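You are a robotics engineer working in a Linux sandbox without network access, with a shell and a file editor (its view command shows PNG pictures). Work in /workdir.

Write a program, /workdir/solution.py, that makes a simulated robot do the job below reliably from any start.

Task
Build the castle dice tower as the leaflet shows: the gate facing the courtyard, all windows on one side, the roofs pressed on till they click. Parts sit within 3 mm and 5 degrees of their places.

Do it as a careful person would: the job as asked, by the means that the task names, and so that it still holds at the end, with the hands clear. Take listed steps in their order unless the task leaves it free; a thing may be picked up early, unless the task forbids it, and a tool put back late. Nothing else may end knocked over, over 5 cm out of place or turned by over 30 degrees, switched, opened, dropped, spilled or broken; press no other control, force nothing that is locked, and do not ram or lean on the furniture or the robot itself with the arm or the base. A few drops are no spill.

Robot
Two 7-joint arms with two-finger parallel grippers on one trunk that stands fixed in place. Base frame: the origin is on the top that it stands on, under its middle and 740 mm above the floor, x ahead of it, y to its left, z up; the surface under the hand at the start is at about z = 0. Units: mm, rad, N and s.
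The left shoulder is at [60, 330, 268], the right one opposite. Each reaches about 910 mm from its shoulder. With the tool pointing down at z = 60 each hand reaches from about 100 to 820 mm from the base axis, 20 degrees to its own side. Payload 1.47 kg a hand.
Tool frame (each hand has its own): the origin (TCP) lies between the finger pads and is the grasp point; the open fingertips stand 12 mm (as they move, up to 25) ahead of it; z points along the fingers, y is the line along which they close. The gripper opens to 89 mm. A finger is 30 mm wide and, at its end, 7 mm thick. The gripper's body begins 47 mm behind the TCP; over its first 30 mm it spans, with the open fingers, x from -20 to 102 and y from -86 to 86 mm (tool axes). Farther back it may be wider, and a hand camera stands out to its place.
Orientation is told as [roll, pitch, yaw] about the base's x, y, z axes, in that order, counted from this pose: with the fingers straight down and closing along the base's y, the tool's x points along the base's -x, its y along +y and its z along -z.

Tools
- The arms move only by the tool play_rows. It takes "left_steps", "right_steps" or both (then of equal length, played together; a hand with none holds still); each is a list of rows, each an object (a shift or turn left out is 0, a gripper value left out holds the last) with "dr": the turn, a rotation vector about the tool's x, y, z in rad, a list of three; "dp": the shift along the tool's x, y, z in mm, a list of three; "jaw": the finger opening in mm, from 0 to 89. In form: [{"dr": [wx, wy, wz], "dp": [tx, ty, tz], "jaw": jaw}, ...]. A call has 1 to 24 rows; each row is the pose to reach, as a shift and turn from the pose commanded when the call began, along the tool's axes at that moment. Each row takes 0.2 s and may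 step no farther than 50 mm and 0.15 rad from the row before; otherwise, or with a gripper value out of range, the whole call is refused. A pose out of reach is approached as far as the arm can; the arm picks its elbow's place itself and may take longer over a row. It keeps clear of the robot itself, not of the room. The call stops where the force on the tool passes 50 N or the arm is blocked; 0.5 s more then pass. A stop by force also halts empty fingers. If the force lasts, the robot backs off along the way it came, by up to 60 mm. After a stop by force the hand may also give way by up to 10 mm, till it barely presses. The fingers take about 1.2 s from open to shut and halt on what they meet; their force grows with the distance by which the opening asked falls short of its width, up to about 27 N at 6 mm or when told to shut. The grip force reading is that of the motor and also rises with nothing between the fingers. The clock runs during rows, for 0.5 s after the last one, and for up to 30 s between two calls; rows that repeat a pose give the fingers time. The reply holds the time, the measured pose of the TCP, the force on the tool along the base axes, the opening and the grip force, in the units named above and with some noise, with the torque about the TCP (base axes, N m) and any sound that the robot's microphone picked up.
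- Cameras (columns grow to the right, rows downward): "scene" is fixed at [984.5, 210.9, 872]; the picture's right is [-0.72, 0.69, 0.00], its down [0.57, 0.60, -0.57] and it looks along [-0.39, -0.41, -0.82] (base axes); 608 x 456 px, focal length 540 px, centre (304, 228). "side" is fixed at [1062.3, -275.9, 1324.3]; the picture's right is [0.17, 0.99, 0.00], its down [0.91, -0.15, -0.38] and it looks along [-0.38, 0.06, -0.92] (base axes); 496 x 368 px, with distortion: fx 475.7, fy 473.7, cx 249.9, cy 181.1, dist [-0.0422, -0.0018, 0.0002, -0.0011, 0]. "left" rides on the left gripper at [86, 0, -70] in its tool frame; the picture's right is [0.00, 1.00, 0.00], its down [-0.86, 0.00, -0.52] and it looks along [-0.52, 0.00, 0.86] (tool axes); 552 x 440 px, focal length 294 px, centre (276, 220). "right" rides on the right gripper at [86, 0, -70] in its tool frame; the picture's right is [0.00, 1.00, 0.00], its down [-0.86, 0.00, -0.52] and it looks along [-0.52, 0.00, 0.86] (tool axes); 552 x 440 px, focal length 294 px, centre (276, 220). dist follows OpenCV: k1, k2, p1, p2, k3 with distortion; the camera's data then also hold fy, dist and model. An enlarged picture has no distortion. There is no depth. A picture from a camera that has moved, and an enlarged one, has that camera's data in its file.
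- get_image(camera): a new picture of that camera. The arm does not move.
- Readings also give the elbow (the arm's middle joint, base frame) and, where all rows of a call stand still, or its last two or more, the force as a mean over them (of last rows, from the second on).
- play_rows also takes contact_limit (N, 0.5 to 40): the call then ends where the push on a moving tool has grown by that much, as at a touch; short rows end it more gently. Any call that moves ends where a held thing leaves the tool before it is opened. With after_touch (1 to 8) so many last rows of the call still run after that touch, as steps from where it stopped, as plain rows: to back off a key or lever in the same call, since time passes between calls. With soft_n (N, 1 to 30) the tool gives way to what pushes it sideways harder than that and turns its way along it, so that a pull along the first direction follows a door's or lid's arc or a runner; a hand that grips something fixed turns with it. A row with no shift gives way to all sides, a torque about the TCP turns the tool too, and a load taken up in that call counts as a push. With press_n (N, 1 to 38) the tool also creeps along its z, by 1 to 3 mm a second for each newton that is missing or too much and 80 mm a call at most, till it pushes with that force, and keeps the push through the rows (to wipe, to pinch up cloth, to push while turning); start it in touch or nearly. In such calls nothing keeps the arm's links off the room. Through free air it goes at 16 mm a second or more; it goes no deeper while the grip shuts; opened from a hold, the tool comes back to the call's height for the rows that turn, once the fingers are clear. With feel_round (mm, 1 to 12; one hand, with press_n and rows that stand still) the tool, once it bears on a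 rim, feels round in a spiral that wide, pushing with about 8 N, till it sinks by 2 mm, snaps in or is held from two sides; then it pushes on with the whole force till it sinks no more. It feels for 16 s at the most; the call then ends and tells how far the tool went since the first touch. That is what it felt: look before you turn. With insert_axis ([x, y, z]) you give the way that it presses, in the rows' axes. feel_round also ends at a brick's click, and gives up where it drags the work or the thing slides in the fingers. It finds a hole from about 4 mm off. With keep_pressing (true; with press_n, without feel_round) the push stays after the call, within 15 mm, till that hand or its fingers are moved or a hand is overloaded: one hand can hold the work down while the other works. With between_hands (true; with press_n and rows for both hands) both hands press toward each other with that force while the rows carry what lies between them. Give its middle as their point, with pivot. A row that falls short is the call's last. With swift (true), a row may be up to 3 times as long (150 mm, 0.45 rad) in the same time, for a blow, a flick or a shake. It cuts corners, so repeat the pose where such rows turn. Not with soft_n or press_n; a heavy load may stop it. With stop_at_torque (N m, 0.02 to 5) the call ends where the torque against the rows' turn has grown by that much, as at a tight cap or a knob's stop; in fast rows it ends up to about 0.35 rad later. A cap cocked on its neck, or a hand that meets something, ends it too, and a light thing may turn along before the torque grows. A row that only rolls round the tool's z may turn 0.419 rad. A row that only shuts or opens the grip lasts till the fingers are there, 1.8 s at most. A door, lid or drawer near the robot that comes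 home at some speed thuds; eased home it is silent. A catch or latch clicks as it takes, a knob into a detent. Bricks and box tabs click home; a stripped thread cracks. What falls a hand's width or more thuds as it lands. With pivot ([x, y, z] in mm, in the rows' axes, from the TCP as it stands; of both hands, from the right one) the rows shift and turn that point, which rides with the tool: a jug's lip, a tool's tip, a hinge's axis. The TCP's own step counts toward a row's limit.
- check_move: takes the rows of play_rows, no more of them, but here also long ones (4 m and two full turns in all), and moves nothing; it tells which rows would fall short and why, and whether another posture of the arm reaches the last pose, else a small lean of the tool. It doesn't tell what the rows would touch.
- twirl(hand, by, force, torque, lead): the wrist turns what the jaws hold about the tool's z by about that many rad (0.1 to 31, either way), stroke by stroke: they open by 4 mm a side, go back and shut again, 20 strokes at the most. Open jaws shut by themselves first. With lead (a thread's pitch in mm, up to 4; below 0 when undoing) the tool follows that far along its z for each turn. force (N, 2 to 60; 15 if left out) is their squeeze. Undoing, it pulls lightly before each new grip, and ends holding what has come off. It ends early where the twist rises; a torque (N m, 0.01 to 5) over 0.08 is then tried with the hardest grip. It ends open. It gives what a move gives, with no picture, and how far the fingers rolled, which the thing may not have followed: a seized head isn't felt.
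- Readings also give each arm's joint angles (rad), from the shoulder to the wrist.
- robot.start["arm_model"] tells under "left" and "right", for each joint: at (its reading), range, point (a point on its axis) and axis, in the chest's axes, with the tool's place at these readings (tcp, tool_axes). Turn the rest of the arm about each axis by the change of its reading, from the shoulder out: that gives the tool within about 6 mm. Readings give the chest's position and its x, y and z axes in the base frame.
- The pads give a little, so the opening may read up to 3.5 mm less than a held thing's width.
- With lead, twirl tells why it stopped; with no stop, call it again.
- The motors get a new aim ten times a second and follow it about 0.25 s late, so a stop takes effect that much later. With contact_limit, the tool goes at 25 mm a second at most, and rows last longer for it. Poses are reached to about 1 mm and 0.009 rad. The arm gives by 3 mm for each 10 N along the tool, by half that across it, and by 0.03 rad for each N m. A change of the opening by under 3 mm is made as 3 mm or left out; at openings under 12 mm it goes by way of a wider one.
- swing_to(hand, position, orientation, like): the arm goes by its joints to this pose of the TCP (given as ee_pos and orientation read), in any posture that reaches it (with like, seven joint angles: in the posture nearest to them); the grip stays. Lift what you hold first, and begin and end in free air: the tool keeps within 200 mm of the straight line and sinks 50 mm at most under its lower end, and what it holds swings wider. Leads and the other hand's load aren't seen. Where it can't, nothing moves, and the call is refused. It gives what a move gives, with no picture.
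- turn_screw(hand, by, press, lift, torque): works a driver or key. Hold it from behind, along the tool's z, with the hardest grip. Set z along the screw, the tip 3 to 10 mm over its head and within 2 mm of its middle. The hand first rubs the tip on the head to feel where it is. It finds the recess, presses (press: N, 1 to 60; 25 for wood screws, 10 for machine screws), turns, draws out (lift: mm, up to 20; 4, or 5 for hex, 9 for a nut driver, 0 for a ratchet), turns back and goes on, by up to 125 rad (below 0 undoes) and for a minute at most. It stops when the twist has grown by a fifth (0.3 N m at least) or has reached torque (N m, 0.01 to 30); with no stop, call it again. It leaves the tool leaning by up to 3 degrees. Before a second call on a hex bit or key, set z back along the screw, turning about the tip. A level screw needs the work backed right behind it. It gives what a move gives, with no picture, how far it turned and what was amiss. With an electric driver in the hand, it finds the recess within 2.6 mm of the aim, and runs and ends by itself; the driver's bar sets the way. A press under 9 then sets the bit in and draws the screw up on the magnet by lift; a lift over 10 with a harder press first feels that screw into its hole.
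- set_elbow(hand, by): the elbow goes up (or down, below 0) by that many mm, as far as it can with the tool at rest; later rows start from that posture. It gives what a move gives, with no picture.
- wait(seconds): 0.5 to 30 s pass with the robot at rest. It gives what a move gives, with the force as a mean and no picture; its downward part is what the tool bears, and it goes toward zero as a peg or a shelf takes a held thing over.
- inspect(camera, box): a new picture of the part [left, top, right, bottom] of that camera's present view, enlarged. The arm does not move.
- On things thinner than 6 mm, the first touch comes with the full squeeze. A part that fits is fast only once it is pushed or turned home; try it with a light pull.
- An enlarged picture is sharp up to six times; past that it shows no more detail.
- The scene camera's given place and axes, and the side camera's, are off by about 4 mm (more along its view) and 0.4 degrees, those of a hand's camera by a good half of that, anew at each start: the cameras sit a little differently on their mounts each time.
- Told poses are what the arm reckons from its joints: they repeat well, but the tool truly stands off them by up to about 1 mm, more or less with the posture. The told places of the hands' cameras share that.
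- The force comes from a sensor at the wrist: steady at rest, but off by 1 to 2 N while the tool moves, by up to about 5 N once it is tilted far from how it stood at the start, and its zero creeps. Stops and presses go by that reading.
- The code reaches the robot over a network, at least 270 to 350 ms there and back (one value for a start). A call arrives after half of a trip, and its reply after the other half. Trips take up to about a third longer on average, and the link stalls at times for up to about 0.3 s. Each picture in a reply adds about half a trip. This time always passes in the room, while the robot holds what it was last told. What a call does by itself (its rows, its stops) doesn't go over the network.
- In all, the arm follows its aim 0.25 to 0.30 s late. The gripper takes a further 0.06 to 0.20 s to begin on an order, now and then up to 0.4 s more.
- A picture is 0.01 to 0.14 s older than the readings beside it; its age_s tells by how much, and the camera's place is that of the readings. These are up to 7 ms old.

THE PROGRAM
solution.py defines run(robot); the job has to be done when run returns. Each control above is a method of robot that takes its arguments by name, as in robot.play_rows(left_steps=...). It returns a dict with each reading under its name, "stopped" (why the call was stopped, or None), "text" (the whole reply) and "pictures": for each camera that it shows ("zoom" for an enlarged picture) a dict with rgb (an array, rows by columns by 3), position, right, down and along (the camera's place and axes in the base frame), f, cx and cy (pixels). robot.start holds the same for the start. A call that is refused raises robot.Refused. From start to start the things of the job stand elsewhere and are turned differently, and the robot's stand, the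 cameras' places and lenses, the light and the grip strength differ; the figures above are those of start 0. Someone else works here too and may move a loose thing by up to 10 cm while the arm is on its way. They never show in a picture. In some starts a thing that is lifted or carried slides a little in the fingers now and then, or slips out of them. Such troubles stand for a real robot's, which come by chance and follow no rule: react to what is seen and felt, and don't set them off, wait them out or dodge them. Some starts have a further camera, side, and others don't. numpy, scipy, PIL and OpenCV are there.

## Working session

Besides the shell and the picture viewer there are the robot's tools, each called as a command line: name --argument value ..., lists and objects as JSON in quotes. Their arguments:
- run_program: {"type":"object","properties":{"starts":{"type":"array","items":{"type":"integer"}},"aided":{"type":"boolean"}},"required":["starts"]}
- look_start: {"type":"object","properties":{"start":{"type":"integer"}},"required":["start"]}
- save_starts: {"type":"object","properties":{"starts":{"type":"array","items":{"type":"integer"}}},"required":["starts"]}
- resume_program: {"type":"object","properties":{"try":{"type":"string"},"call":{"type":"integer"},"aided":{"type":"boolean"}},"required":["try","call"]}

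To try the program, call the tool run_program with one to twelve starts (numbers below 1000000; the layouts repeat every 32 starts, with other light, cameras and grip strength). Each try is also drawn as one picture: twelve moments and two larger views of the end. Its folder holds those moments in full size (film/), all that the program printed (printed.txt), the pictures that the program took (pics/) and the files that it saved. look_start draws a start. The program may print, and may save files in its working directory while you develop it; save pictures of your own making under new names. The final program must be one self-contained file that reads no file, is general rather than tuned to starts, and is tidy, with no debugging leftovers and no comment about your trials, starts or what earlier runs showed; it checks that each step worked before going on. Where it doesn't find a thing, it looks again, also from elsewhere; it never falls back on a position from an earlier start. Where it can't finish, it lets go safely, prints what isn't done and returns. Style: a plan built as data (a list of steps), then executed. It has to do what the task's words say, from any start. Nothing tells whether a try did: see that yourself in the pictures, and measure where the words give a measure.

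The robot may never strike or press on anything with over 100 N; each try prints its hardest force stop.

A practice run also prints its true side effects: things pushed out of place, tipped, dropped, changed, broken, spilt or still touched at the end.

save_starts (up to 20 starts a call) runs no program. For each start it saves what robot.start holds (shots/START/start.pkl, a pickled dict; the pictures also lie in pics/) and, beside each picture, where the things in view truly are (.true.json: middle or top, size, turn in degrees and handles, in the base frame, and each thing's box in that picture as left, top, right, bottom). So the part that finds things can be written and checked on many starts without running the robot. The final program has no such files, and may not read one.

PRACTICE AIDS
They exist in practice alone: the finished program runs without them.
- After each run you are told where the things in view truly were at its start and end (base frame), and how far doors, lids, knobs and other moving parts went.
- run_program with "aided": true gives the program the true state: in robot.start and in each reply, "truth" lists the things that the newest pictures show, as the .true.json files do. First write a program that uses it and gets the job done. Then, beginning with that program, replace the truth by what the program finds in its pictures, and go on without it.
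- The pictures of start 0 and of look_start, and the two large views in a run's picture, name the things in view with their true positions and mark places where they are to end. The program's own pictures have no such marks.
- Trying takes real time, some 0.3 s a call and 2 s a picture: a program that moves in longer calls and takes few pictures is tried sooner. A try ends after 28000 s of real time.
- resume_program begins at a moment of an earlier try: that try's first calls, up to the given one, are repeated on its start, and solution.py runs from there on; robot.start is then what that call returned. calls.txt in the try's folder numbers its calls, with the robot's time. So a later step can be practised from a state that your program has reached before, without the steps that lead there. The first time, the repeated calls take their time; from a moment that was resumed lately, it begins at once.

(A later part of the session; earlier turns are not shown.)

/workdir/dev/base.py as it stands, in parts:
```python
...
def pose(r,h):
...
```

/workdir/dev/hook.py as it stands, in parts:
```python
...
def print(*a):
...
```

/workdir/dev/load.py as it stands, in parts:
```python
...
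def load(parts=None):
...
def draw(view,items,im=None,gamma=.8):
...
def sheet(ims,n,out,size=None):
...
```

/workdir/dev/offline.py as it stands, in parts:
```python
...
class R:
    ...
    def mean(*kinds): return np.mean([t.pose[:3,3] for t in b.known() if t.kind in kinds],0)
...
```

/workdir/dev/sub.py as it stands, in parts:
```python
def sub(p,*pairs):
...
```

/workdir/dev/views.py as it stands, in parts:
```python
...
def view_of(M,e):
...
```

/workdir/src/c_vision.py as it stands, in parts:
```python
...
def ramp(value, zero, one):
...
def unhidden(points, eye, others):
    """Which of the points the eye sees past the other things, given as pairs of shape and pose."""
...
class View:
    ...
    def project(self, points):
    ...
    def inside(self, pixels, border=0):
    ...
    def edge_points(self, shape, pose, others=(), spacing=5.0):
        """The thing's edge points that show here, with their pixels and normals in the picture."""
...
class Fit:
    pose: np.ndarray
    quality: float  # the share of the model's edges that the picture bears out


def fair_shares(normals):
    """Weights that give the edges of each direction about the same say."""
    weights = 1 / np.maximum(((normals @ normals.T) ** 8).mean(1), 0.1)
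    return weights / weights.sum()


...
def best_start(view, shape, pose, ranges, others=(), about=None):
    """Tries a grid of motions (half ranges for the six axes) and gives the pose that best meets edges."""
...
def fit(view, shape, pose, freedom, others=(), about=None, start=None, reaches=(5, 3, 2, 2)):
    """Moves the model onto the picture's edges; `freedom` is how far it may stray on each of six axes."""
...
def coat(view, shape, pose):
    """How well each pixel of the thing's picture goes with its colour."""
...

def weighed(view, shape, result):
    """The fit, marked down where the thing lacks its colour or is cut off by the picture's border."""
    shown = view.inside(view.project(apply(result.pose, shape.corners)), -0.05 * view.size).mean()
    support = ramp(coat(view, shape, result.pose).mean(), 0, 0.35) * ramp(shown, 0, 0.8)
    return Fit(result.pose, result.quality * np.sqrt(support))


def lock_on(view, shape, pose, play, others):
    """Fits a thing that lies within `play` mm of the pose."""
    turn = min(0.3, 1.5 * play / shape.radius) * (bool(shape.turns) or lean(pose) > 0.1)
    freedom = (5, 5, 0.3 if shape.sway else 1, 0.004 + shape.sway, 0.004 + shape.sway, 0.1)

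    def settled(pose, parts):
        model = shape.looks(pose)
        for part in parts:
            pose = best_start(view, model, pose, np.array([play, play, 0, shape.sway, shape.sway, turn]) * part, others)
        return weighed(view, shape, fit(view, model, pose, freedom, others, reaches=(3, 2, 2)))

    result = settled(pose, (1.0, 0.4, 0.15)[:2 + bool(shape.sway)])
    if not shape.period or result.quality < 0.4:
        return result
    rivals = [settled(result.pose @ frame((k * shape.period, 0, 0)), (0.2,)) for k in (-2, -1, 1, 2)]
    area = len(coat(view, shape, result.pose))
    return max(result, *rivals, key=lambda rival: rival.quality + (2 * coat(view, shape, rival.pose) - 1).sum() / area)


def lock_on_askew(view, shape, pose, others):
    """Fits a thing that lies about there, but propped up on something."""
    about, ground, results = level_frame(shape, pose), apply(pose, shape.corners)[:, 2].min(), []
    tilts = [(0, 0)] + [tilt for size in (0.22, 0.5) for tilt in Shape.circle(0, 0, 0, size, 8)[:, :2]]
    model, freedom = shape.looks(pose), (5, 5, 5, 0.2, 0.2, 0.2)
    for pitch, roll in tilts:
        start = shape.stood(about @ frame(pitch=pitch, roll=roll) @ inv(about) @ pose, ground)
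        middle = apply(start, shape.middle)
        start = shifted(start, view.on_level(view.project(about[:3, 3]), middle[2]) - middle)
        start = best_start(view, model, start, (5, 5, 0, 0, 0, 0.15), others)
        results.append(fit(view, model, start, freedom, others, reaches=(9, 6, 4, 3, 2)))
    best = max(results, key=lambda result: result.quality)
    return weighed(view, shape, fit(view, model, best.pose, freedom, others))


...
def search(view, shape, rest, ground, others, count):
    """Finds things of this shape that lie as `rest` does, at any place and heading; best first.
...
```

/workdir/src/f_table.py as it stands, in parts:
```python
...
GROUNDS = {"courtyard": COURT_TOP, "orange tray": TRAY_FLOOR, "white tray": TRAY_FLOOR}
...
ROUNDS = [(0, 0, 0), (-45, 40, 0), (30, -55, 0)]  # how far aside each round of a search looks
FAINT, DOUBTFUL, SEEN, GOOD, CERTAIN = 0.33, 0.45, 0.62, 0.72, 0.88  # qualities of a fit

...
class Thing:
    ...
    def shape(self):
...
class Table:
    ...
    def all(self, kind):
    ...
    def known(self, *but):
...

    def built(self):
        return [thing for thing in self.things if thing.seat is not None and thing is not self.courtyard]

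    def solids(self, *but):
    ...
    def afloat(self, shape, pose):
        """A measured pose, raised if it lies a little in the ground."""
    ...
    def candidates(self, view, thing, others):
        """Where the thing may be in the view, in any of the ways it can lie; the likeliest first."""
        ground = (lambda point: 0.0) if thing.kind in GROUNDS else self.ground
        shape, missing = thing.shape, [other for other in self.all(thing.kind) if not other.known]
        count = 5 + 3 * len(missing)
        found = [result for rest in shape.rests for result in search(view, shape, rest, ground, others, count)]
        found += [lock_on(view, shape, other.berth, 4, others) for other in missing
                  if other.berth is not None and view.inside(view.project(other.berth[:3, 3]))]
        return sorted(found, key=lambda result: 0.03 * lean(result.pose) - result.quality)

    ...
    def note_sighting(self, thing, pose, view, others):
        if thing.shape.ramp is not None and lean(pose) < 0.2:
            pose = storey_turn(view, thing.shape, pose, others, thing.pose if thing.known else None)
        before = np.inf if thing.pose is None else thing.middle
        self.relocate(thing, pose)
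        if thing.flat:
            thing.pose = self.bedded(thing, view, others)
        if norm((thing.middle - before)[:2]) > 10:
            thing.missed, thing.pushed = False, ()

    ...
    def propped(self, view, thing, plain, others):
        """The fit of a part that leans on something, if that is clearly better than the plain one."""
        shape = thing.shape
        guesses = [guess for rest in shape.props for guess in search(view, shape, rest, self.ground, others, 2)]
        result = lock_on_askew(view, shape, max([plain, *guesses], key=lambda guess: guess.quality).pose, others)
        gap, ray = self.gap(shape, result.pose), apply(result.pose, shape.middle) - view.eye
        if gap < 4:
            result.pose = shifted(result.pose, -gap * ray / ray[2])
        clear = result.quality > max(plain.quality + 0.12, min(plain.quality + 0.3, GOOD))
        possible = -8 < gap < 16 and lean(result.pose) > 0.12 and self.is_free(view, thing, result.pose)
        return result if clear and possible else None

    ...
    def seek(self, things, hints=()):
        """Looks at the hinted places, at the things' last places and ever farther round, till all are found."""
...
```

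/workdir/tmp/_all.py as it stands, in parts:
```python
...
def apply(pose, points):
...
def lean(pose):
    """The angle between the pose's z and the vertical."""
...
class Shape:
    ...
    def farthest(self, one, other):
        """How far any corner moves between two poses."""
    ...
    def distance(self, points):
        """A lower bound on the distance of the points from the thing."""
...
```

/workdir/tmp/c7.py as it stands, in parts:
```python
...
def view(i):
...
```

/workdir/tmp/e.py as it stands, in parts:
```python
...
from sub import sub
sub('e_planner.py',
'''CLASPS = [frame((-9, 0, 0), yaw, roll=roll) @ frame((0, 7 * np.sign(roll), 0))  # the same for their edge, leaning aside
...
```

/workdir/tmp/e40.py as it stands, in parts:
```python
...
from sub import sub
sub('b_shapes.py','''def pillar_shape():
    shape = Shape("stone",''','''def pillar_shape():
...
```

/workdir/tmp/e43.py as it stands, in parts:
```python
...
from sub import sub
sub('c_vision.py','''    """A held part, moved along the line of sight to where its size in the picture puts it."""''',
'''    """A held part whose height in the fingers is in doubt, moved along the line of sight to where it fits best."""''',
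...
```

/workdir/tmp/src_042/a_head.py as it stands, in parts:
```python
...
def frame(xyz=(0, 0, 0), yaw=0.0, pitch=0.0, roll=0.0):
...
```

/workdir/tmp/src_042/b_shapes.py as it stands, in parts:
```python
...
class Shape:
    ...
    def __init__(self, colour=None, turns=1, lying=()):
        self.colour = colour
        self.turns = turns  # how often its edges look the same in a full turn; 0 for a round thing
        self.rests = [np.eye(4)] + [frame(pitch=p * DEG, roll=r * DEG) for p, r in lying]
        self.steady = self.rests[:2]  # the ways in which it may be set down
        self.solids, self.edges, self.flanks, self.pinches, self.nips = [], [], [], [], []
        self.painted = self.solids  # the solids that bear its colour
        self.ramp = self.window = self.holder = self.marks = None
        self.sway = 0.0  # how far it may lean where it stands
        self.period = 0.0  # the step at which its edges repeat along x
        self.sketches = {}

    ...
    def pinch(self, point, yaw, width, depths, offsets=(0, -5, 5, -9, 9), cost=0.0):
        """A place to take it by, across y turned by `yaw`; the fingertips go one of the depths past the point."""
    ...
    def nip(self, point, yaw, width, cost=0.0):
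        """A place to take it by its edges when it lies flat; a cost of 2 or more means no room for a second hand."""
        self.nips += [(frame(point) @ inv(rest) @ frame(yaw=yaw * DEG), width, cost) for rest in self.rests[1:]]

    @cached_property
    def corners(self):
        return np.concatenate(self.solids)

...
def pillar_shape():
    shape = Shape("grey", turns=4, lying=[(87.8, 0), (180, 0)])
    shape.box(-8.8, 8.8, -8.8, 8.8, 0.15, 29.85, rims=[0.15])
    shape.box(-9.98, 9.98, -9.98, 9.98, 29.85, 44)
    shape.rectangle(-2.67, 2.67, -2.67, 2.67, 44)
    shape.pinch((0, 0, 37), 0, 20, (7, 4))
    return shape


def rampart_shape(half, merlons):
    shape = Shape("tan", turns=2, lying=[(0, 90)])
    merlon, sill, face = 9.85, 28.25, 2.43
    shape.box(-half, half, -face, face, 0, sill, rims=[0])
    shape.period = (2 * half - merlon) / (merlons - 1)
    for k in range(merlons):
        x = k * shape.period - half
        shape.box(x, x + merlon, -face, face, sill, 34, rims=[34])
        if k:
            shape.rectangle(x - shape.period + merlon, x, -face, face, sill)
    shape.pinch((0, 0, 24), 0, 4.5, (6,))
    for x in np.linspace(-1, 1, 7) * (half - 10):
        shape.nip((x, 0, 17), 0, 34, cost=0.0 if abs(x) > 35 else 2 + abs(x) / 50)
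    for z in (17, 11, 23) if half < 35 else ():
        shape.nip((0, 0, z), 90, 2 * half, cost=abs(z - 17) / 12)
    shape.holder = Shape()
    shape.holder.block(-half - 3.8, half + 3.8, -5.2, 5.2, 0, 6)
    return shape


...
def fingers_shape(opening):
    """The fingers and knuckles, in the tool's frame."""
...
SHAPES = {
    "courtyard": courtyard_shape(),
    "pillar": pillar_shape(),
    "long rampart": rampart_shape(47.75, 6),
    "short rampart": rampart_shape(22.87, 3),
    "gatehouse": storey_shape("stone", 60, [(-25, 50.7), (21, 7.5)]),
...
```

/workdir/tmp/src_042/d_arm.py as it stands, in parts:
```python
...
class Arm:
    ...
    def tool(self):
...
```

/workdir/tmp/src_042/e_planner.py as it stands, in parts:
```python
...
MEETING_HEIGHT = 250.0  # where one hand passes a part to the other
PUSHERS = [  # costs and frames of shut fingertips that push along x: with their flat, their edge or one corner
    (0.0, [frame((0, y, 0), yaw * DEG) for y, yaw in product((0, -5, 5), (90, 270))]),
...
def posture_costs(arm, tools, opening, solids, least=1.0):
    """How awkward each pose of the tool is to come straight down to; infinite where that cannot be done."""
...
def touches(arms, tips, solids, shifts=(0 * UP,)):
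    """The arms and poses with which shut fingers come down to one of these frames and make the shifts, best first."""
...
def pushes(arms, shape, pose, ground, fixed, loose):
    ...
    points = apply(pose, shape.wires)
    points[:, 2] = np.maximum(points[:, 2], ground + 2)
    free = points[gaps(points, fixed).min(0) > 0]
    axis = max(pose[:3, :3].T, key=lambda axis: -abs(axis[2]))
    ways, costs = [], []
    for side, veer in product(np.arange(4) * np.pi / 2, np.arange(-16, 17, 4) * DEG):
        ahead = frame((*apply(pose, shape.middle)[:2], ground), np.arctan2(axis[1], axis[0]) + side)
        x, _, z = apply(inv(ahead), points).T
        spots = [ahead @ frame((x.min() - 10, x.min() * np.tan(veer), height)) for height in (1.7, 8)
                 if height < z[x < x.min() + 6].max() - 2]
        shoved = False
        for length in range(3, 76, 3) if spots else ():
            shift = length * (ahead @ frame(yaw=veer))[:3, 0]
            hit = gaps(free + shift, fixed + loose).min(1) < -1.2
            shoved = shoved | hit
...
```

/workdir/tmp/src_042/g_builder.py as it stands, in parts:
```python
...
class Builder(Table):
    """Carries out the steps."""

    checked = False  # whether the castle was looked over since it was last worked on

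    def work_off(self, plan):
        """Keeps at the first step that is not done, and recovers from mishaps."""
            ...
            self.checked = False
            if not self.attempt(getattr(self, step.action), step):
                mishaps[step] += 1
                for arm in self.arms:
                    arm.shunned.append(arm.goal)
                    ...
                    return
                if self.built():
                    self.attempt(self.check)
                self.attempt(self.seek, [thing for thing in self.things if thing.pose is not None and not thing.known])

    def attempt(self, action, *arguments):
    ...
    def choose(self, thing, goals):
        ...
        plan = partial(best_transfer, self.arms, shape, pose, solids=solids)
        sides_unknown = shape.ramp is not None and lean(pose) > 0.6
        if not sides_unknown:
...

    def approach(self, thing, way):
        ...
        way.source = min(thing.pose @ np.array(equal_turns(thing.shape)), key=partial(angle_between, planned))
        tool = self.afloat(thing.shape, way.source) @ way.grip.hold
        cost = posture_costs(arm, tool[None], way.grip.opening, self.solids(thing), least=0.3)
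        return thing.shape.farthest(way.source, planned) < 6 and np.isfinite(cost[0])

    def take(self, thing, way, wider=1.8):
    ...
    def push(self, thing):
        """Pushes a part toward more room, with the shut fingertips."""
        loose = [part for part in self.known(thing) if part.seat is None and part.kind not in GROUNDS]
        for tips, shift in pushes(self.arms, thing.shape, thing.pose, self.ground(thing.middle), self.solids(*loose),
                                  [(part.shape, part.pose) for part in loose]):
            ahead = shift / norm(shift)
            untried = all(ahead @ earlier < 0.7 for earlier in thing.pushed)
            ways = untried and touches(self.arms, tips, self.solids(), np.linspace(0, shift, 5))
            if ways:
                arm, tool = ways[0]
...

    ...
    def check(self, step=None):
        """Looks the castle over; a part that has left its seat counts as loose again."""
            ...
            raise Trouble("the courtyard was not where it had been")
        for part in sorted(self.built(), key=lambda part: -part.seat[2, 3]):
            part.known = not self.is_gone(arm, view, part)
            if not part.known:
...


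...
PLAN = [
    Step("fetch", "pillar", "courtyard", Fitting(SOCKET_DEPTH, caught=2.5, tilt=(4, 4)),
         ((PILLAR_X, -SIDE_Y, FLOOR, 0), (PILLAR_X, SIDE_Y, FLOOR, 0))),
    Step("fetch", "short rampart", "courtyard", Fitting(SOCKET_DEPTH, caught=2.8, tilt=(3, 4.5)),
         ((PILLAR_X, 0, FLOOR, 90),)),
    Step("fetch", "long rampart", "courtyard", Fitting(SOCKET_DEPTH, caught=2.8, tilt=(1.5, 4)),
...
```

```bash
cd /workdir && cp -r src tmp/src_043 && cat dev/sub.py && python - <<'E'
import sys; sys.path.insert(0,'dev')
from sub import sub
sub('c_vision.py',
'''def weighed(view, shape, result):
    """The fit, marked down where the thing lacks its colour or is cut off by the picture's border."""
    shown = view.inside(view.project(apply(result.pose, shape.corners)), -0.05 * view.size).mean()
    support = ramp(coat(view, shape, result.pose).mean(), 0, 0.35) * ramp(shown, 0, 0.8)
''','''def weighed(view, shape, result, others):
    """The fit, marked down where the thing lacks its colour, is mostly hidden or cut off by the picture's border."""
    shown = view.inside(view.project(apply(result.pose, shape.corners)), -0.05 * view.size).mean()
    points = view.edge_points(shape, result.pose, spacing=12.0)[0]
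    bare = unhidden(points, view.eye, others).sum() / max(len(points), 1)
    support = ramp(coat(view, shape, result.pose).mean(), 0, 0.35) * ramp(shown, 0, 0.8) * ramp(bare, 0.2, 0.6)
''',
'fit(view, model, pose, freedom, others, reaches=(3, 2, 2)))','fit(view, model, pose, freedom, others, reaches=(3, 2, 2)), others)',
'fit(view, model, best.pose, freedom, others))','fit(view, model, best.pose, freedom, others), others)')
sub('b_shapes.py','turns=2, lying=[(0, 90)])','turns=2, lying=[(0, 90), (0, 180)])',
'for rest in self.rests[1:]]\n\n    @cached_property\n    def corners','for rest in self.rests[1:]\n                      if abs(rest[2, 1]) > 0.5]\n\n    @cached_property\n    def corners')
E
cat > tmp/q3.py <<'E'
import sys,glob,time; sys.path.insert(0,'/workdir/dev')
from load import *; from views import *
M=load('abc'); np.set_printoptions(precision=2,suppress=True,linewidth=200)
from itertools import product
ims=[]
G={"courtyard": 14, "orange tray": 4, "white tray": 4}
for run,kind,looks in (('043_start21','gatehouse',(57,58,63)),('043_start14','long rampart',(34,36,44)),('043_start31','long rampart',(32,63,67))):
    L=pickle.load(open(f'/workdir/runs/{run}/log.pkl','rb'))
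    for i in looks:
        e=L[i]; v=view_of(M,e); sh=M.SHAPES[kind]
        things=[(kk,p) for kk,p,_,_ in e['things'] if not (kk==kind and M.lean(p)>.2)]
        if run=='043_start14': things+=[(kk,p) for kk,p,_,_ in L[31]['things'] if kk=='short rampart']
        oth=[(M.SHAPES[kk],p) for kk,p in things]+[(M.fingers_shape(round(e['opening'])),e['tool'])]
        def ground(pt):
            for kk,p in things:
                if kk in G and (np.abs(M.apply(np.linalg.inv(p),pt))<M.SHAPES[kk].corners.max(0))[:2].all(): return G[kk]
            return 0.
        t=time.time()
        fam=[M.search(v,sh,rest,ground,oth,2) for rest in sh.rests+sh.props]
        t1=time.time()
        res=[]
        for j,f in enumerate(fam):
            for g in f[:1]:
                a=M.lock_on_askew(v,sh,g.pose,oth); res.append((a.quality,j,g.quality,a))
        print(run,i,f'{t1-t:.1f}s {time.time()-t1:.1f}s')
        for q,j,q0,a in res: print(f'   fam{j} {q0:.2f}>{q:.2f} l{M.lean(a.pose)/M.DEG:.0f}',M.apply(a.pose,sh.middle),M.apply(a.pose,sh.corners)[:,2].min().round(1), 'coat',M.coat(v,sh,a.pose).mean().round(2))
        a=max(res,key=lambda r:r[0])[3]
        ims.append(draw(v,[(sh,a.pose,oth,(0,255,0))]))
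sheet(ims,3,'/workdir/tmp/a.png')
E
OMP_NUM_THREADS=1 python tmp/q3.py
```

```text
def sub(p,*pairs):
    p='/workdir/src/'+p; s=open(p).read()
    for a,b in zip(pairs[::2],pairs[1::2]):
        assert s.count(a)==1,(p,a,s.count(a)); s=s.replace(a,b)
    open(p,'w').write(s)
043_start21 57 7.0s 29.6s
   fam0 0.33>0.97 l19 [ 500.27 -325.45   36.07] -1.9 coat 0.58
   fam1 0.33>0.44 l77 [ 499.67 -321.08   30.28] -3.0 coat 0.45
   fam2 0.38>0.49 l167 [ 497.56 -320.59   36.95] 0.7 coat 0.55
   fam3 0.39>0.48 l118 [ 496.82 -319.92   45.51] 2.0 coat 0.44
   fam4 0.42>0.46 l91 [ 494.29 -318.75   41.15] 2.8 coat 0.36
   fam5 0.37>0.48 l64 [ 491.33 -325.44   39.89] -0.7 coat 0.37
   fam6 0.41>0.44 l96 [ 501.24 -320.12   40.22] 2.5 coat 0.42
043_start21 58 7.1s 23.7s
   fam0 0.33>0.59 l14 [ 499.29 -323.71   35.63] 0.4 coat 0.57
   fam1 0.34>0.40 l80 [ 495.38 -324.48   29.87] -4.7 coat 0.43
   fam2 0.36>0.60 l164 [ 498.74 -323.79   34.1 ] -3.6 coat 0.54
   fam3 0.35>0.41 l102 [ 493.23 -320.09   31.76] -3.4 coat 0.39
   fam4 0.43>0.42 l102 [ 494.04 -325.11   34.05] -5.7 coat 0.37
   fam5 0.39>0.43 l84 [ 500.09 -325.36   33.14] -4.2 coat 0.46
   fam6 0.39>0.43 l78 [ 489.52 -322.87   36.3 ] -5.7 coat 0.37
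043_start21 63 6.6s 19.9s
   fam0 0.30>0.34 l10 [ 524.82 -285.52   45.92] 11.7 coat 0.9
   fam1 0.33>0.46 l89 [ 494.35 -317.09   33.5 ] -0.0 coat 0.64
   fam2 0.31>0.40 l153 [ 525.67 -285.08   52.57] 12.3 coat 0.88
   fam3 0.38>0.57 l105 [ 496.79 -321.41   31.25] -7.3 coat 0.7
   fam4 0.24>0.46 l90 [ 533.46 -290.34   51.82] 12.2 coat 0.86
   fam5 0.36>0.52 l71 [ 500.79 -322.57   37.71] 0.5 coat 0.7
   fam6 0.31>0.56 l91 [ 497.59 -324.97   36.95] -0.1 coat 0.7
043_start14 34 5.9s 17.6s
   fam0 0.28>0.38 l12 [502.42 -61.15  54.27] 35.1 coat 0.72
   fam1 0.36>0.81 l85 [483.28 -60.62  29.33] 10.7 coat 0.99
   fam2 0.38>0.51 l174 [492.32 -89.74  19.02] -2.3 coat 0.11
   fam3 0.46>0.54 l89 [ 479.62 -100.24    6.69] -5.3 coat 0.26
   fam4 0.28>0.50 l107 [486.79 -50.01  27.55] 9.1 coat 0.83
   fam5 0.43>0.82 l85 [483.29 -60.61  29.36] 10.7 coat 0.99
   fam6 0.35>0.82 l85 [483.28 -60.62  29.33] 10.7 coat 0.99
043_start14 36 5.3s 24.8s
   fam0 0.28>0.56 l34 [511.98 -53.58  86.03] 46.7 coat 0.73
   fam1 0.33>0.51 l89 [501.81 -73.72  33.55] 8.7 coat 0.34
   fam2 0.38>0.49 l163 [489.83 -90.65  20.64] -7.7 coat 0.15
   fam3 0.48>0.64 l89 [508.76 -65.67  51.34] 10.2 coat 0.35
   fam4 0.29>0.50 l108 [486.39 -50.25  26.59] 8.0 coat 0.83
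   fam5 0.43>0.81 l85 [483.28 -60.58  29.3 ] 10.6 coat 0.99
   fam6 0.33>0.44 l47 [495.9  -53.78  44.8 ] 13.3 coat 0.88
043_start14 44 4.6s 18.6s
   fam0 0.30>0.46 l10 [493.59 -63.83  17.51] -5.2 coat 0.25
   fam1 0.20>0.34 l82 [470.16 -92.68  21.61] 9.3 coat 0.3
   fam2 0.20>0.00 l147 [ 505.77 -108.29   31.03] 10.2 coat 0.0
   fam3 0.34>0.48 l111 [485.42 -94.5   28.05] 19.1 coat 0.19
   fam4 0.36>0.45 l80 [477.81 -87.9   17.64] 11.4 coat 0.2
   fam5 0.35>0.49 l91 [515.4  -79.81  52.14] 28.1 coat 0.18
   fam6 0.24>0.51 l57 [480.07 -89.95  26.47] 14.1 coat 0.21
043_start31 32 5.9s 24.8s
   fam0 0.33>0.45 l37 [531.45 -87.13  64.07] 22.5 coat 0.67
   fam1 0.37>0.74 l87 [535.16 -73.55  19.87] -3.8 coat 1.0
   fam2 0.20>0.41 l166 [545.41 -75.99  31.93] 5.6 coat 0.74
   fam3 0.50>0.50 l90 [534.3  -73.2   16.81] -5.5 coat 0.96
   fam4 0.39>0.54 l119 [538.34 -79.15   5.57] -11.5 coat 0.87
   fam5 0.72>0.83 l90 [534.33 -73.01  16.78] -5.6 coat 1.0
   fam6 0.31>0.47 l89 [534.41 -75.31  16.48] -2.7 coat 0.96
043_start31 63 7.2s 15.0s
   fam0 0.33>0.36 l13 [560.47 -70.99  40.83] 13.8 coat 0.56
   fam1 0.39>0.68 l82 [535.6  -60.44  16.44] -9.9 coat 0.74
   fam2 0.75>0.84 l162 [551.65 -64.79  31.79] 1.3 coat 0.86
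   fam3 0.59>0.67 l80 [ 554.94 -133.5    31.92] 3.7 coat 0.96
   fam4 0.33>0.55 l93 [536.09 -61.7   16.82] -9.1 coat 0.76
   fam5 0.56>0.49 l98 [ 542.99 -110.23   49.76] 16.4 coat 0.58
   fam6 0.32>0.56 l84 [545.5  -92.42  31.24] 8.0 coat 0.95
043_start31 67 7.8s 26.4s
   fam0 0.25>0.43 l22 [521.94 -78.57  13.3 ] -12.1 coat 0.79
   fam1 0.50>0.64 l77 [535.45 -76.27  13.26] -9.6 coat 1.0
   fam2 0.35>0.78 l150 [550.51 -59.44  72.33] 39.9 coat 0.82
   fam3 0.31>0.50 l100 [539.89 -73.64  24.4 ] -0.8 coat 0.95
   fam4 0.37>0.41 l114 [536.01 -77.14  15.04] 1.2 coat 0.93
   fam5 0.54>0.78 l80 [539.63 -73.76  23.65] -1.3 coat 0.99
   fam6 0.47>0.69 l81 [539.04 -74.11  22.3 ] -1.8 coat 0.99
```

View /workdir/tmp/a.png

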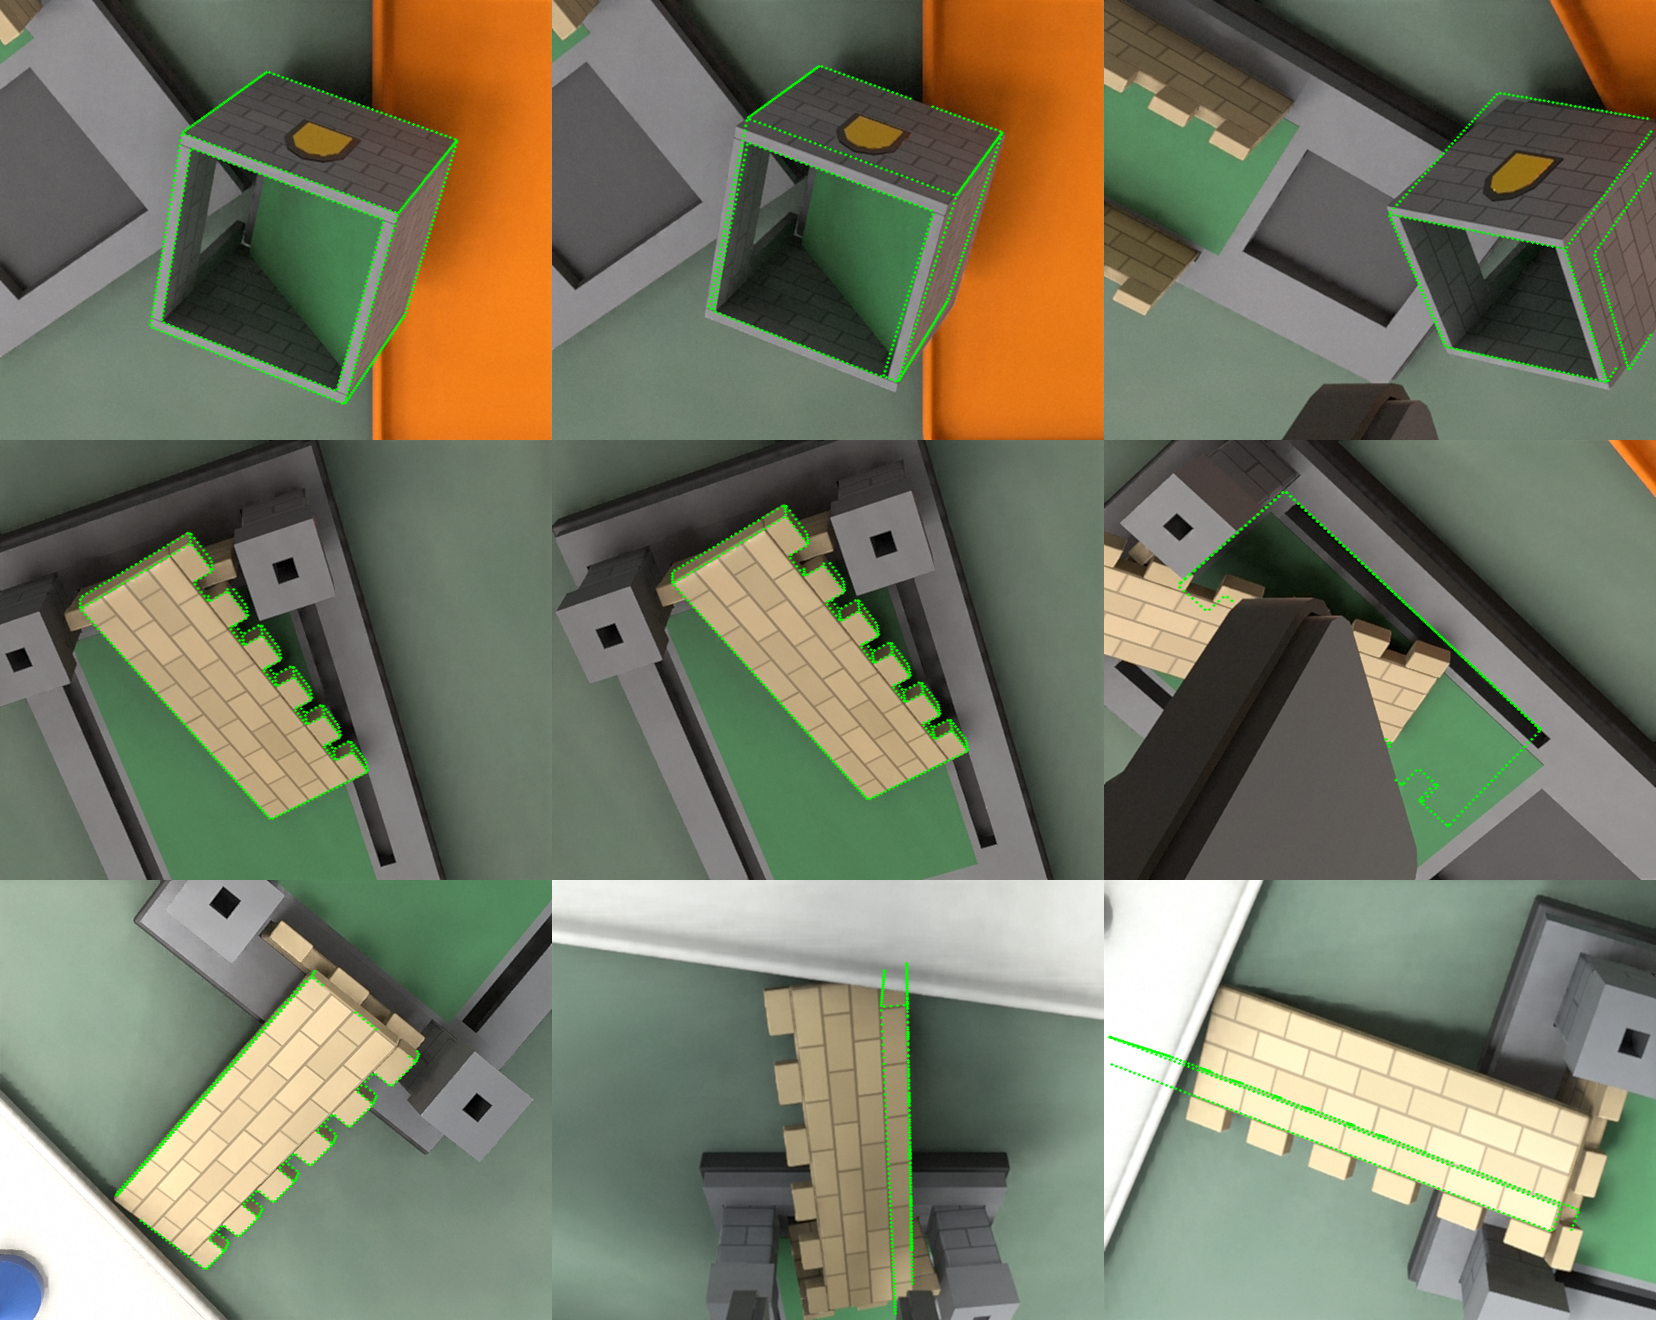

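```bash
cd /workdir && cp tmp/src_043/b_shapes.py src/ && python - <<'E'
import sys; sys.path.insert(0,'dev')
from sub import sub
sub('b_shapes.py',
'''        self.steady = self.rests[:2]  # the ways in which it may be set down
''','''        self.steady = self.rests[:2]  # the ways in which it may be set down
        self.poises = []  # the ways in which it seldom stays
''',
'''    shape.pinch((0, 0, 24), 0, 4.5, (6,))
''','''    shape.poises = [frame(roll=np.pi), frame(pitch=np.pi / 2)]
    shape.pinch((0, 0, 24), 0, 4.5, (6,))
''',
'''    shape.pinch((0, 0, 37), 0, 20, (7, 4))
''','''    shape.pinch((0, 0, 37), 0, 20, (7, 4))
    shape.pinch((0, 0, 35), 0, 20, (-2,), offsets=(0,), cost=3.0)
''')
sub('c_vision.py',
'''    result = settled(pose, (1.0, 0.4, 0.15)[:2 + bool(shape.sway)])
    if not shape.period or result.quality < 0.4:
        return result
    rivals = [settled(result.pose @ frame((k * shape.period, 0, 0)), (0.2,)) for k in (-2, -1, 1, 2)]
    area = len(coat(view, shape, result.pose))
    return max(result, *rivals, key=lambda rival: rival.quality + (2 * coat(view, shape, rival.pose) - 1).sum() / area)
''','''    result = settled(pose, (1.0, 0.4, 0.15)[:2 + bool(shape.sway)])
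    return in_step(view, shape, result, partial(settled, parts=(0.2,)))
''',
'''def lock_on(view, shape, pose, play, others):
''','''def in_step(view, shape, result, refit):
    """The fit or, where the thing's edges repeat, one that is shifted by whole steps and covers its colour better."""
    if not shape.period or result.quality < 0.4:
        return result
    rivals = [refit(result.pose @ frame((k * shape.period, 0, 0))) for k in (-2, -1, 1, 2)]
    area = len(coat(view, shape, result.pose))
    return max(result, *rivals, key=lambda rival: rival.quality + (2 * coat(view, shape, rival.pose) - 1).sum() / area)


def lock_on(view, shape, pose, play, others):
''',
'''    """Fits a thing that lies about there, but propped up on something."""
''','''    """Fits a thing that lies about there, but propped up on something."""
    def settled(start):
        return weighed(view, shape, fit(view, model, start, freedom, others, reaches=(9, 6, 4, 3, 2)), others)

''',
'''        start = best_start(view, model, start, (5, 5, 0, 0, 0, 0.15), others)
        results.append(fit(view, model, start, freedom, others, reaches=(9, 6, 4, 3, 2)))
    best = max(results, key=lambda result: result.quality)
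    return weighed(view, shape, fit(view, model, best.pose, freedom, others), others)
''','''        results.append(settled(best_start(view, model, start, (5, 5, 0, 0, 0, 0.15), others)))
    best = in_step(view, shape, max(results, key=quality), settled)
    return max(best, settled(best.pose), key=quality)
''',
'''def fair_shares(normals):''','''def quality(result):
    return result.quality


def fair_shares(normals):''')
E
grep -n "lambda .*\.quality" src/*.py | cut -c1-200; grep -n "quality = \|quality)" src/c_vision.py; sed -n 1,30p src/a_head.py
```

```text
src/c_vision.py:289:    return max(result, *rivals, key=lambda rival: rival.quality + (2 * coat(view, shape, rival.pose) - 1).sum() / area)
src/c_vision.py:394:    return sorted(found, key=lambda result: -result.quality)
src/f_table.py:167:        return sorted(found, key=lambda result: 0.03 * lean(result.pose) - result.quality)
src/f_table.py:236:        result = lock_on_askew(view, shape, max([plain, *guesses], key=lambda guess: guess.quality).pose, others)
src/f_table.py:326:        shape, tent = max(zip(LEAFLETS, tents), key=lambda pair: pair[1].quality)
src/g_builder.py:306:            best = max(best, slid, key=lambda result: result.quality)
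248:    quality = 0.0
261:        quality = float(fair_shares(normals) @ (clear * ramp(np.abs(offsets - gain @ step), 1.3, 0.6)))
262:    return Fit(about @ from_vector(motion) @ inv(about) @ pose, quality)
320:    best = in_step(view, shape, max(results, key=quality), settled)
321:    return max(best, settled(best.pose), key=quality)
394:    return sorted(found, key=lambda result: -result.quality)
454:    return Fit(inv(result.pose) @ mount, result.quality)
"""Builds the castle dice tower of the leaflet with two arms and their cameras.

Units are mm, rad and N. Poses are 4 x 4 matrices in the base frame. A part's own frame has
its origin under its middle and z up; x runs along a rampart, toward the gate, along a flag,
and on the courtyard from the tower to the pillars. Windows lie on the -y side.
"""
from collections import Counter
from dataclasses import dataclass, replace
from functools import cached_property, lru_cache, partial, wraps
from itertools import product

import cv2
import numpy as np
from numpy.linalg import inv, norm
from scipy.optimize import linprog
from scipy.spatial import ConvexHull
from scipy.spatial.distance import cdist
from scipy.spatial.transform import Rotation

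DEG = np.pi / 180
UP = np.array([0.0, 0.0, 1.0])


class Trouble(Exception):
    """A step did not work out."""


# ------------------------------------------------------------------ poses

def frame(xyz=(0, 0, 0), yaw=0.0, pitch=0.0, roll=0.0):
```

```bash
cd /workdir && python - <<'E'
import sys; sys.path.insert(0,'dev')
from sub import sub
sub('c_vision.py',
'''def quality(result):
    return result.quality


''','',
'''    quality: float  # the share of the model's edges that the picture bears out
''','''    quality: float  # the share of the model's edges that the picture bears out

    def __lt__(self, other):
        return self.quality < other.quality
''',
'max(results, key=quality)','max(results)','max(best, settled(best.pose), key=quality)','max(best, settled(best.pose))',
'sorted(found, key=lambda result: -result.quality)','sorted(found, reverse=True)')
sub('g_builder.py','max(best, slid, key=lambda result: result.quality)','max(best, slid)')
sub('f_table.py','key=lambda pair: pair[1].quality)','key=lambda pair: pair[1])',
'''        count = 5 + 3 * len(missing)
        found = [result for rest in shape.rests for result in search(view, shape, rest, ground, others, count)]
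''','''        count = 5 + 3 * len(missing)
        rests = shape.rests + shape.poises * any(other.searches for other in missing)
        found = [result for rest in rests for result in search(view, shape, rest, ground, others, count)]
''',
'''        guesses = [guess for rest in shape.props for guess in search(view, shape, rest, self.ground, others, 2)]
        result = lock_on_askew(view, shape, max([plain, *guesses], key=lambda guess: guess.quality).pose, others)
''','''        upright, *leaning = (search(view, shape, rest, self.ground, others, 2)[:1]
                             for rest in shape.rests[:1] + shape.props)
        guesses = sorted(sum(leaning, [plain]), reverse=True)
        guesses = guesses[:1] if thing.pose is None else guesses[:3] + upright
        result = max(lock_on_askew(view, shape, guess.pose, others) for guess in guesses)
''',
'''    def built(self):
''','''    def lost(self):
        return [thing for thing in self.things if thing.pose is not None and not thing.known]

    def built(self):
''')
sub('e_planner.py','for height in (1.7, 8)\n                 if height','for height in PUSH_HEIGHTS\n                 if height',
'''PUSHERS = [''','''PUSH_HEIGHTS = (1.7, 8.0, 12.0, 16.0)  # from the ground to over a tray's rim and the courtyard
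PUSHERS = [''')
sub('g_builder.py',
'''    checked = False  # whether the castle was looked over since it was last worked on
''','''    checked = False  # whether the castle was looked over since it was last worked on
    littered = False  # whether a loose part lay against it then
''',
'''            if not self.attempt(getattr(self, step.action), step):
                mishaps[step] += 1
''','''            failed = not self.attempt(getattr(self, step.action), step)
            if failed:
                mishaps[step] += 1
''',
'''                if self.built():
                    self.attempt(self.check)
                self.attempt(self.seek, [thing for thing in self.things if thing.pose is not None and not thing.known])
''','''            if failed or self.littered:
                self.attempt(self.take_bearings)

    def take_bearings(self):
        """Finds what is lost, and whether the castle has suffered."""
        self.seek(self.lost())
        if self.built():
            self.check()
            self.seek(self.lost())
''',
'''        tool = self.afloat(thing.shape, way.source) @ way.grip.hold
        cost = posture_costs(arm, tool[None], way.grip.opening, self.solids(thing), least=0.3)
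        return thing.shape.farthest(way.source, planned) < 6 and np.isfinite(cost[0])
''','''        source = self.afloat(thing.shape, way.source)
        cost = posture_costs(arm, source[None] @ way.grip.hold, way.grip.opening, self.solids(thing), least=0.3)
        return thing.shape.farthest(source, planned) < 6 and np.isfinite(cost[0])
''',
'''        """Pushes a part toward more room, with the shut fingertips."""
        loose = [part for part in self.known(thing) if part.seat is None and part.kind not in GROUNDS]
''','''        """Pushes a part toward more room with the shut fingertips; a thin one that stands on its head, over."""
        loose, headlong = self.loose(thing), thing.shape.nips and lean(thing.pose) > 2.8
''',
'''            untried = all(ahead @ earlier < 0.7 for earlier in thing.pushed)
            ways = untried and touches(''','''            untried = all(ahead @ earlier < 0.7 for earlier in thing.pushed)
            useful = not headlong or abs(ahead @ thing.pose[:3, 1]) > 0.7
            ways = untried and useful and touches(''',
'''        for part in sorted(self.built(), key=lambda part: -part.seat[2, 3]):
            part.known''','''        litter = [apply(thing.pose, thing.shape.wires) for thing in self.loose()]
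        clear = [part for part in self.built()
                 if all(part.shape.distance(apply(inv(part.pose), points)).min() > 10 for points in litter)]
        self.littered = len(clear) < len(self.built())
        for part in sorted(clear, key=lambda part: -part.seat[2, 3]):
            part.known''')
sub('f_table.py','''    def built(self):
''','''    def loose(self, *but):
        return [thing for thing in self.known(*but) if thing.seat is None and thing.kind not in GROUNDS]

    def built(self):
''')
E
dev/mk.sh; awk 'length>120' src/*.py; grep -n "__lt__\|quality)" dev/hook.py | head
```

```text
91:        view.entry['fits'].append((who, _name(shape), pose, r.pose, r.quality))
```

```bash
cd /workdir && python - <<'E'
import sys; sys.path.insert(0,'dev')
from sub import sub
sub('f_table.py','if thing.shape.ramp is not None and lean(pose) < 0.2:','if thing.shape.ramp is not None and lean(pose) < TOPPLED:',
'''FAINT, DOUBTFUL''','''TOPPLED = 0.6  # the lean from which a storey's sides cannot be told apart
FAINT, DOUBTFUL''')
sub('g_builder.py','shape.ramp is not None and lean(pose) > 0.6','shape.ramp is not None and lean(pose) >= TOPPLED')
E
cat > dev/redrop.py <<'E'
"""redrop.py RUN [k]: builds solution.py that goes on right after the k-th drop (default last) of a try; prints the call"""
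import sys,pickle,subprocess,re
run=sys.argv[1]; L=open(f'/workdir/runs/{run}/dev.txt').read().split('\n')
i=[k for k,l in enumerate(L) if 'slipped out' in l][int(sys.argv[2]) if len(sys.argv)>2 else -1]
kind=re.search('the (.*) slipped',L[i])[1]
n=[int(l.split()[1]) for l in L[:i] if 'snapshot' in l][-1]
last=[l for l in L[:i] if re.match(r' +#\d+ t',l)][-1]; call=int(last.split()[0][1:]); p=[float(x) for x in re.search(r' p\[(.*?)\]',last)[1].split()]
src=[float(x) for x in re.search(r'from \[(.*?)\]',[l for l in L[:i] if l.startswith('== '+kind)][-1])[1].split()]
snap=pickle.load(open(f'/workdir/runs/{run}/snaps.pkl','rb'))[n]; snap['n']=call
t=min((t for t in snap['things'] if t['kind']==kind and t['seat'] is None),key=lambda t:sum((t['pose'][:2,3]-src[:2])**2))
t['known']=False; t['pose']=t['pose'].copy(); t['pose'][:3,3]=p
stop=[k for k,s in enumerate(['pillar','short rampart','long rampart','gatehouse']) if s==kind][0]+1
open('/workdir/tmp/resume_extra.py','w').write(f'''
_RESUME = _pickle.loads({pickle.dumps(snap)!r})
_work_off, _attempt = Builder.work_off, Builder.attempt
def _first(b, plan):
    b.attempt(b.take_bearings)
    _work_off(b, plan)
def _capped(table, action, *a):
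    if _time.process_time() > 700:
        print('CPU CAP')
        return False
    return _attempt(table, action, *a)
Builder.work_off, Builder.attempt = _first, _capped
PLAN[:] = PLAN[:{stop}] + PLAN[-1:]
''')
subprocess.run(['/workdir/dev/mk.sh','tmp/resume_extra.py']); print(kind,n,'call',call,p)
E
python dev/redrop.py 043_start14; sed -n '124,128p' runs/043_start14/calls.txt | cut -c1-160
```

```text
long rampart 115 call 124 [472.3, -70.0, 115.6]
124 301.6 s play_rows
125 303.4 s swing_to
126 305.4 s play_rows
127 306.7 s wait
128 307.0 s inspect
```

resume_program --try "043_start14" --call 124

```text
start 14: the program ran to its end; ended at 518 s after 96 calls; force stops 0; side effects: none; picture: runs/044_start14/film.png
truly, at the start (base frame, mm): castle courtyard middle [444.0, -89.0, 7.0], turned 51.0 degrees; grey gatehouse middle [565.0, -225.0, 34.0], turned 135.0 degrees; beige storey middle [735.0, -224.0, 28.0], turned 135.0 degrees; purple storey middle [650.0, -139.0, 28.0], turned 135.0 degrees; battlement crown middle [651.0, -309.0, 24.0], turned 135.0 degrees; long rampart middle [354.0, 212.0, 21.0], turned 135.0 degrees; long rampart middle [315.0, 173.0, 21.0], turned 135.0 degrees; short rampart middle [269.0, 297.0, 21.0], turned -135.0 degrees; corner pillar middle [258.0, 46.0, 26.0], turned 135.0 degrees; red pennant middle [169.0, 135.0, 30.0], turned 135.0 degrees; corner pillar middle [219.0, 85.0, 26.0], turned 135.0 degrees; yellow pennant middle [123.0, 181.0, 30.0], turned 135.0 degrees; blue turret roof middle [303.0, 98.0, 17.0], turned 135.0 degrees; blue turret roof middle [285.0, 156.0, 11.0], turned -45.0 degrees; blue turret roof middle [221.0, 145.0, 11.0], turned -153.0 degrees; blue turret roof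 middle [186.0, 214.0, 17.0], turned 135.0 degrees
truly, at the end (base frame, mm): castle courtyard middle [444.0, -89.0, 7.0], turned 51.0 degrees; grey gatehouse middle [565.0, -225.0, 34.0], turned 135.0 degrees; beige storey middle [735.0, -224.0, 28.0], turned 135.0 degrees; purple storey middle [650.0, -139.0, 28.0], turned 135.0 degrees; battlement crown middle [651.0, -309.0, 24.0], turned 135.0 degrees; long rampart middle [428.0, -52.0, 25.0], turned -129.0 degrees; long rampart middle [484.0, -97.0, 25.0], turned 51.0 degrees; short rampart middle [495.0, -27.0, 25.0], turned 51.0 degrees; corner pillar middle [467.0, -4.0, 30.0], turned 51.0 degrees; red pennant middle [169.0, 134.0, 30.0], turned 135.0 degrees; corner pillar middle [523.0, -49.0, 30.0], turned -129.0 degrees; yellow pennant middle [123.0, 180.0, 30.0], turned 135.0 degrees; blue turret roof middle [302.0, 97.0, 17.0], turned 135.0 degrees; blue turret roof middle [283.0, 154.0, 11.0], turned -69.0 degrees; blue turret roof middle [221.0, 143.0, 11.0], turned -129.0 degrees; blue turret roof middle [185.0, 214.0, 17.0], turned 135.0 degrees
The castle is built.
peak MB 221 cpu 48
```

```bash
cd /workdir && grep -E "^[a-z=]|seen" runs/044_start14/dev.txt | cut -c1-150; python dev/redrop.py 043_start31
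```

```text
      seen long rampart [468.7  -52.27  31.11] h65.5 l84.7
== long rampart RELAY left c2.9 tilt 19>0 w34 from [468.7  -52.27  31.11] h65.5 l84.7 to [570.28  31.5    2.43] h120.0 l90.0 (1s)
      seen long rampart [467.53 -51.44  31.41] h65.4 l84.7
== long rampart HAND right c0.6 tilt 0>90 w34 from [570.28  31.5    2.43] h120.0 l90.0 to [ 430. -120.  255.] h180.0 l0.0 (1s)
== long rampart HAND left c0.3 tilt 8>7 w4.5 from [ 430. -120.  255.] h-0.0 l0.0 to [427.35 -52.98   7.63] h-129.2 l0.0 (1s)
      seen long rampart [571.81  31.21   2.61] h120.3 l89.6
    #181 look 9 mouth_seen
== long rampart  left c0.4 tilt 8>8 w4.5 from [314.3  172.84   4.11] h134.9 l0.1 to [482.63 -97.4    7.47] h50.8 l0.0 (0s)
      seen long rampart [313.34 172.79   3.51] h135.1 l0.1
    #202 look 12 mouth_seen
peak MB 221 cpu 48
long rampart 109 call 118 [559.7, -83.6, 114.0]
```

resume_program --try "043_start31" --call 118

```text
start 31: the program ran to its end; ended at 543 s after 110 calls; force stops 0; side effects: none; picture: runs/045_start31/film.png
truly, at the start (base frame, mm): castle courtyard middle [568.0, -194.0, 7.0], turned 102.0 degrees; grey gatehouse middle [497.0, -447.0, 34.0], turned 85.0 degrees; beige storey middle [606.0, -578.0, 28.0], turned 85.0 degrees; purple storey middle [617.0, -458.0, 28.0], turned 85.0 degrees; battlement crown middle [486.0, -566.0, 24.0], turned 85.0 degrees; long rampart middle [658.0, 64.0, 21.0], turned 93.0 degrees; long rampart middle [603.0, 61.0, 21.0], turned 93.0 degrees; short rampart middle [651.0, 184.0, 21.0], turned -177.0 degrees; corner pillar middle [476.0, 4.0, 26.0], turned 93.0 degrees; red pennant middle [469.0, 129.0, 30.0], turned 93.0 degrees; corner pillar middle [473.0, 59.0, 26.0],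 turned 93.0 degrees; yellow pennant middle [465.0, 194.0, 30.0], turned 93.0 degrees; blue turret roof middle [543.0, 12.0, 17.0], turned 93.0 degrees; blue turret roof middle [602.0, 129.0, 11.0], turned -93.0 degrees; blue turret roof middle [540.0, 147.0, 11.0], turned 31.0 degrees; blue turret roof middle [534.0, 177.0, 17.0], turned 93.0 degrees
truly, at the end (base frame, mm): castle courtyard middle [568.0, -194.0, 7.0], turned 102.0 degrees; grey gatehouse middle [497.0, -447.0, 34.0], turned 85.0 degrees; beige storey middle [606.0, -578.0, 28.0], turned 85.0 degrees; purple storey middle [617.0, -458.0, 28.0], turned 85.0 degrees; battlement crown middle [486.0, -566.0, 24.0], turned 85.0 degrees; long rampart middle [530.0, -183.0, 25.0], turned 102.0 degrees; long rampart middle [600.0, -168.0, 25.0], turned -78.0 degrees; short rampart middle [551.0, -115.0, 25.0], turned -78.0 degrees; corner pillar middle [587.0, -107.0, 30.0], turned 102.0 degrees; red pennant middle [467.0, 130.0, 30.0], turned 93.0 degrees; corner pillar middle [517.0, -123.0, 30.0], turned 102.0 degrees; yellow pennant middle [464.0, 195.0, 29.0], turned 93.0 degrees; blue turret roof middle [542.0, 13.0, 17.0], turned 93.0 degrees; blue turret roof middle [602.0, 129.0, 11.0], turned -69.0 degrees; blue turret roof middle [539.0, 146.0, 11.0], turned 7.0 degrees; blue turret roof middle [533.0, 177.0, 17.0], turned 93.0 degrees
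The castle is built.
peak MB 223 cpu 76
```

```bash
cd /workdir && grep -E "^[a-z=]|seen " runs/045_start31/dev.txt | grep -v look | cut -c1-150; python dev/redrop.py 043_start21
```

```text
      seen long rampart [551.63 -70.01  22.25] h-78.1 l90.1
== long rampart RELAY right c2.3 tilt 25>0 w34 from [551.63 -70.01  22.25] h-78.1 l90.1 to [507.73  61.66   6.43] h-120.0 l90.0 (1s)
      seen long rampart [519.64 -27.56  38.66] h100.1 l33.2
== long rampart  right c0.1 tilt 33>0 w4.5 from [519.64 -27.56  38.66] h-79.9 l33.2 to [ 599.76 -167.89    7.6 ] h102.0 l0.0 (0s)
      seen long rampart [551.83 -70.83  23.02] h-78.1 l89.2
== long rampart RELAY right c2.3 tilt 26>0 w34 from [551.83 -70.83  23.02] h-78.1 l89.2 to [507.73  61.66   6.43] h-120.0 l90.0 (1s)
      seen long rampart [552.18 -71.42  23.18] h-78.2 l89.1
== long rampart HAND left c0.6 tilt 0>90 w34 from [507.73  61.66   6.43] h-120.0 l90.0 to [430. 120. 255.] h0.0 l0.0 (1s)
== long rampart HAND right c0.0 tilt 0>0 w4.5 from [430. 120. 255.] h180.0 l0.0 to [ 599.81 -168.01    7.52] h-78.1 l0.0 (1s)
      seen long rampart [507.6   63.25   6.78] h-120.1 l89.7
== long rampart  left c0.5 tilt 0>0 w4.5 from [657.15  65.09   4.  ] h-86.8 l0.0 to [ 529.07 -183.02    7.59] h-78.0 l0.0 (0s)
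      seen long rampart [656.71  65.2    3.29] h93.3 l0.1
peak MB 223 cpu 76
gatehouse 238 call 247 [492.2, -336.2, 132.5]
```

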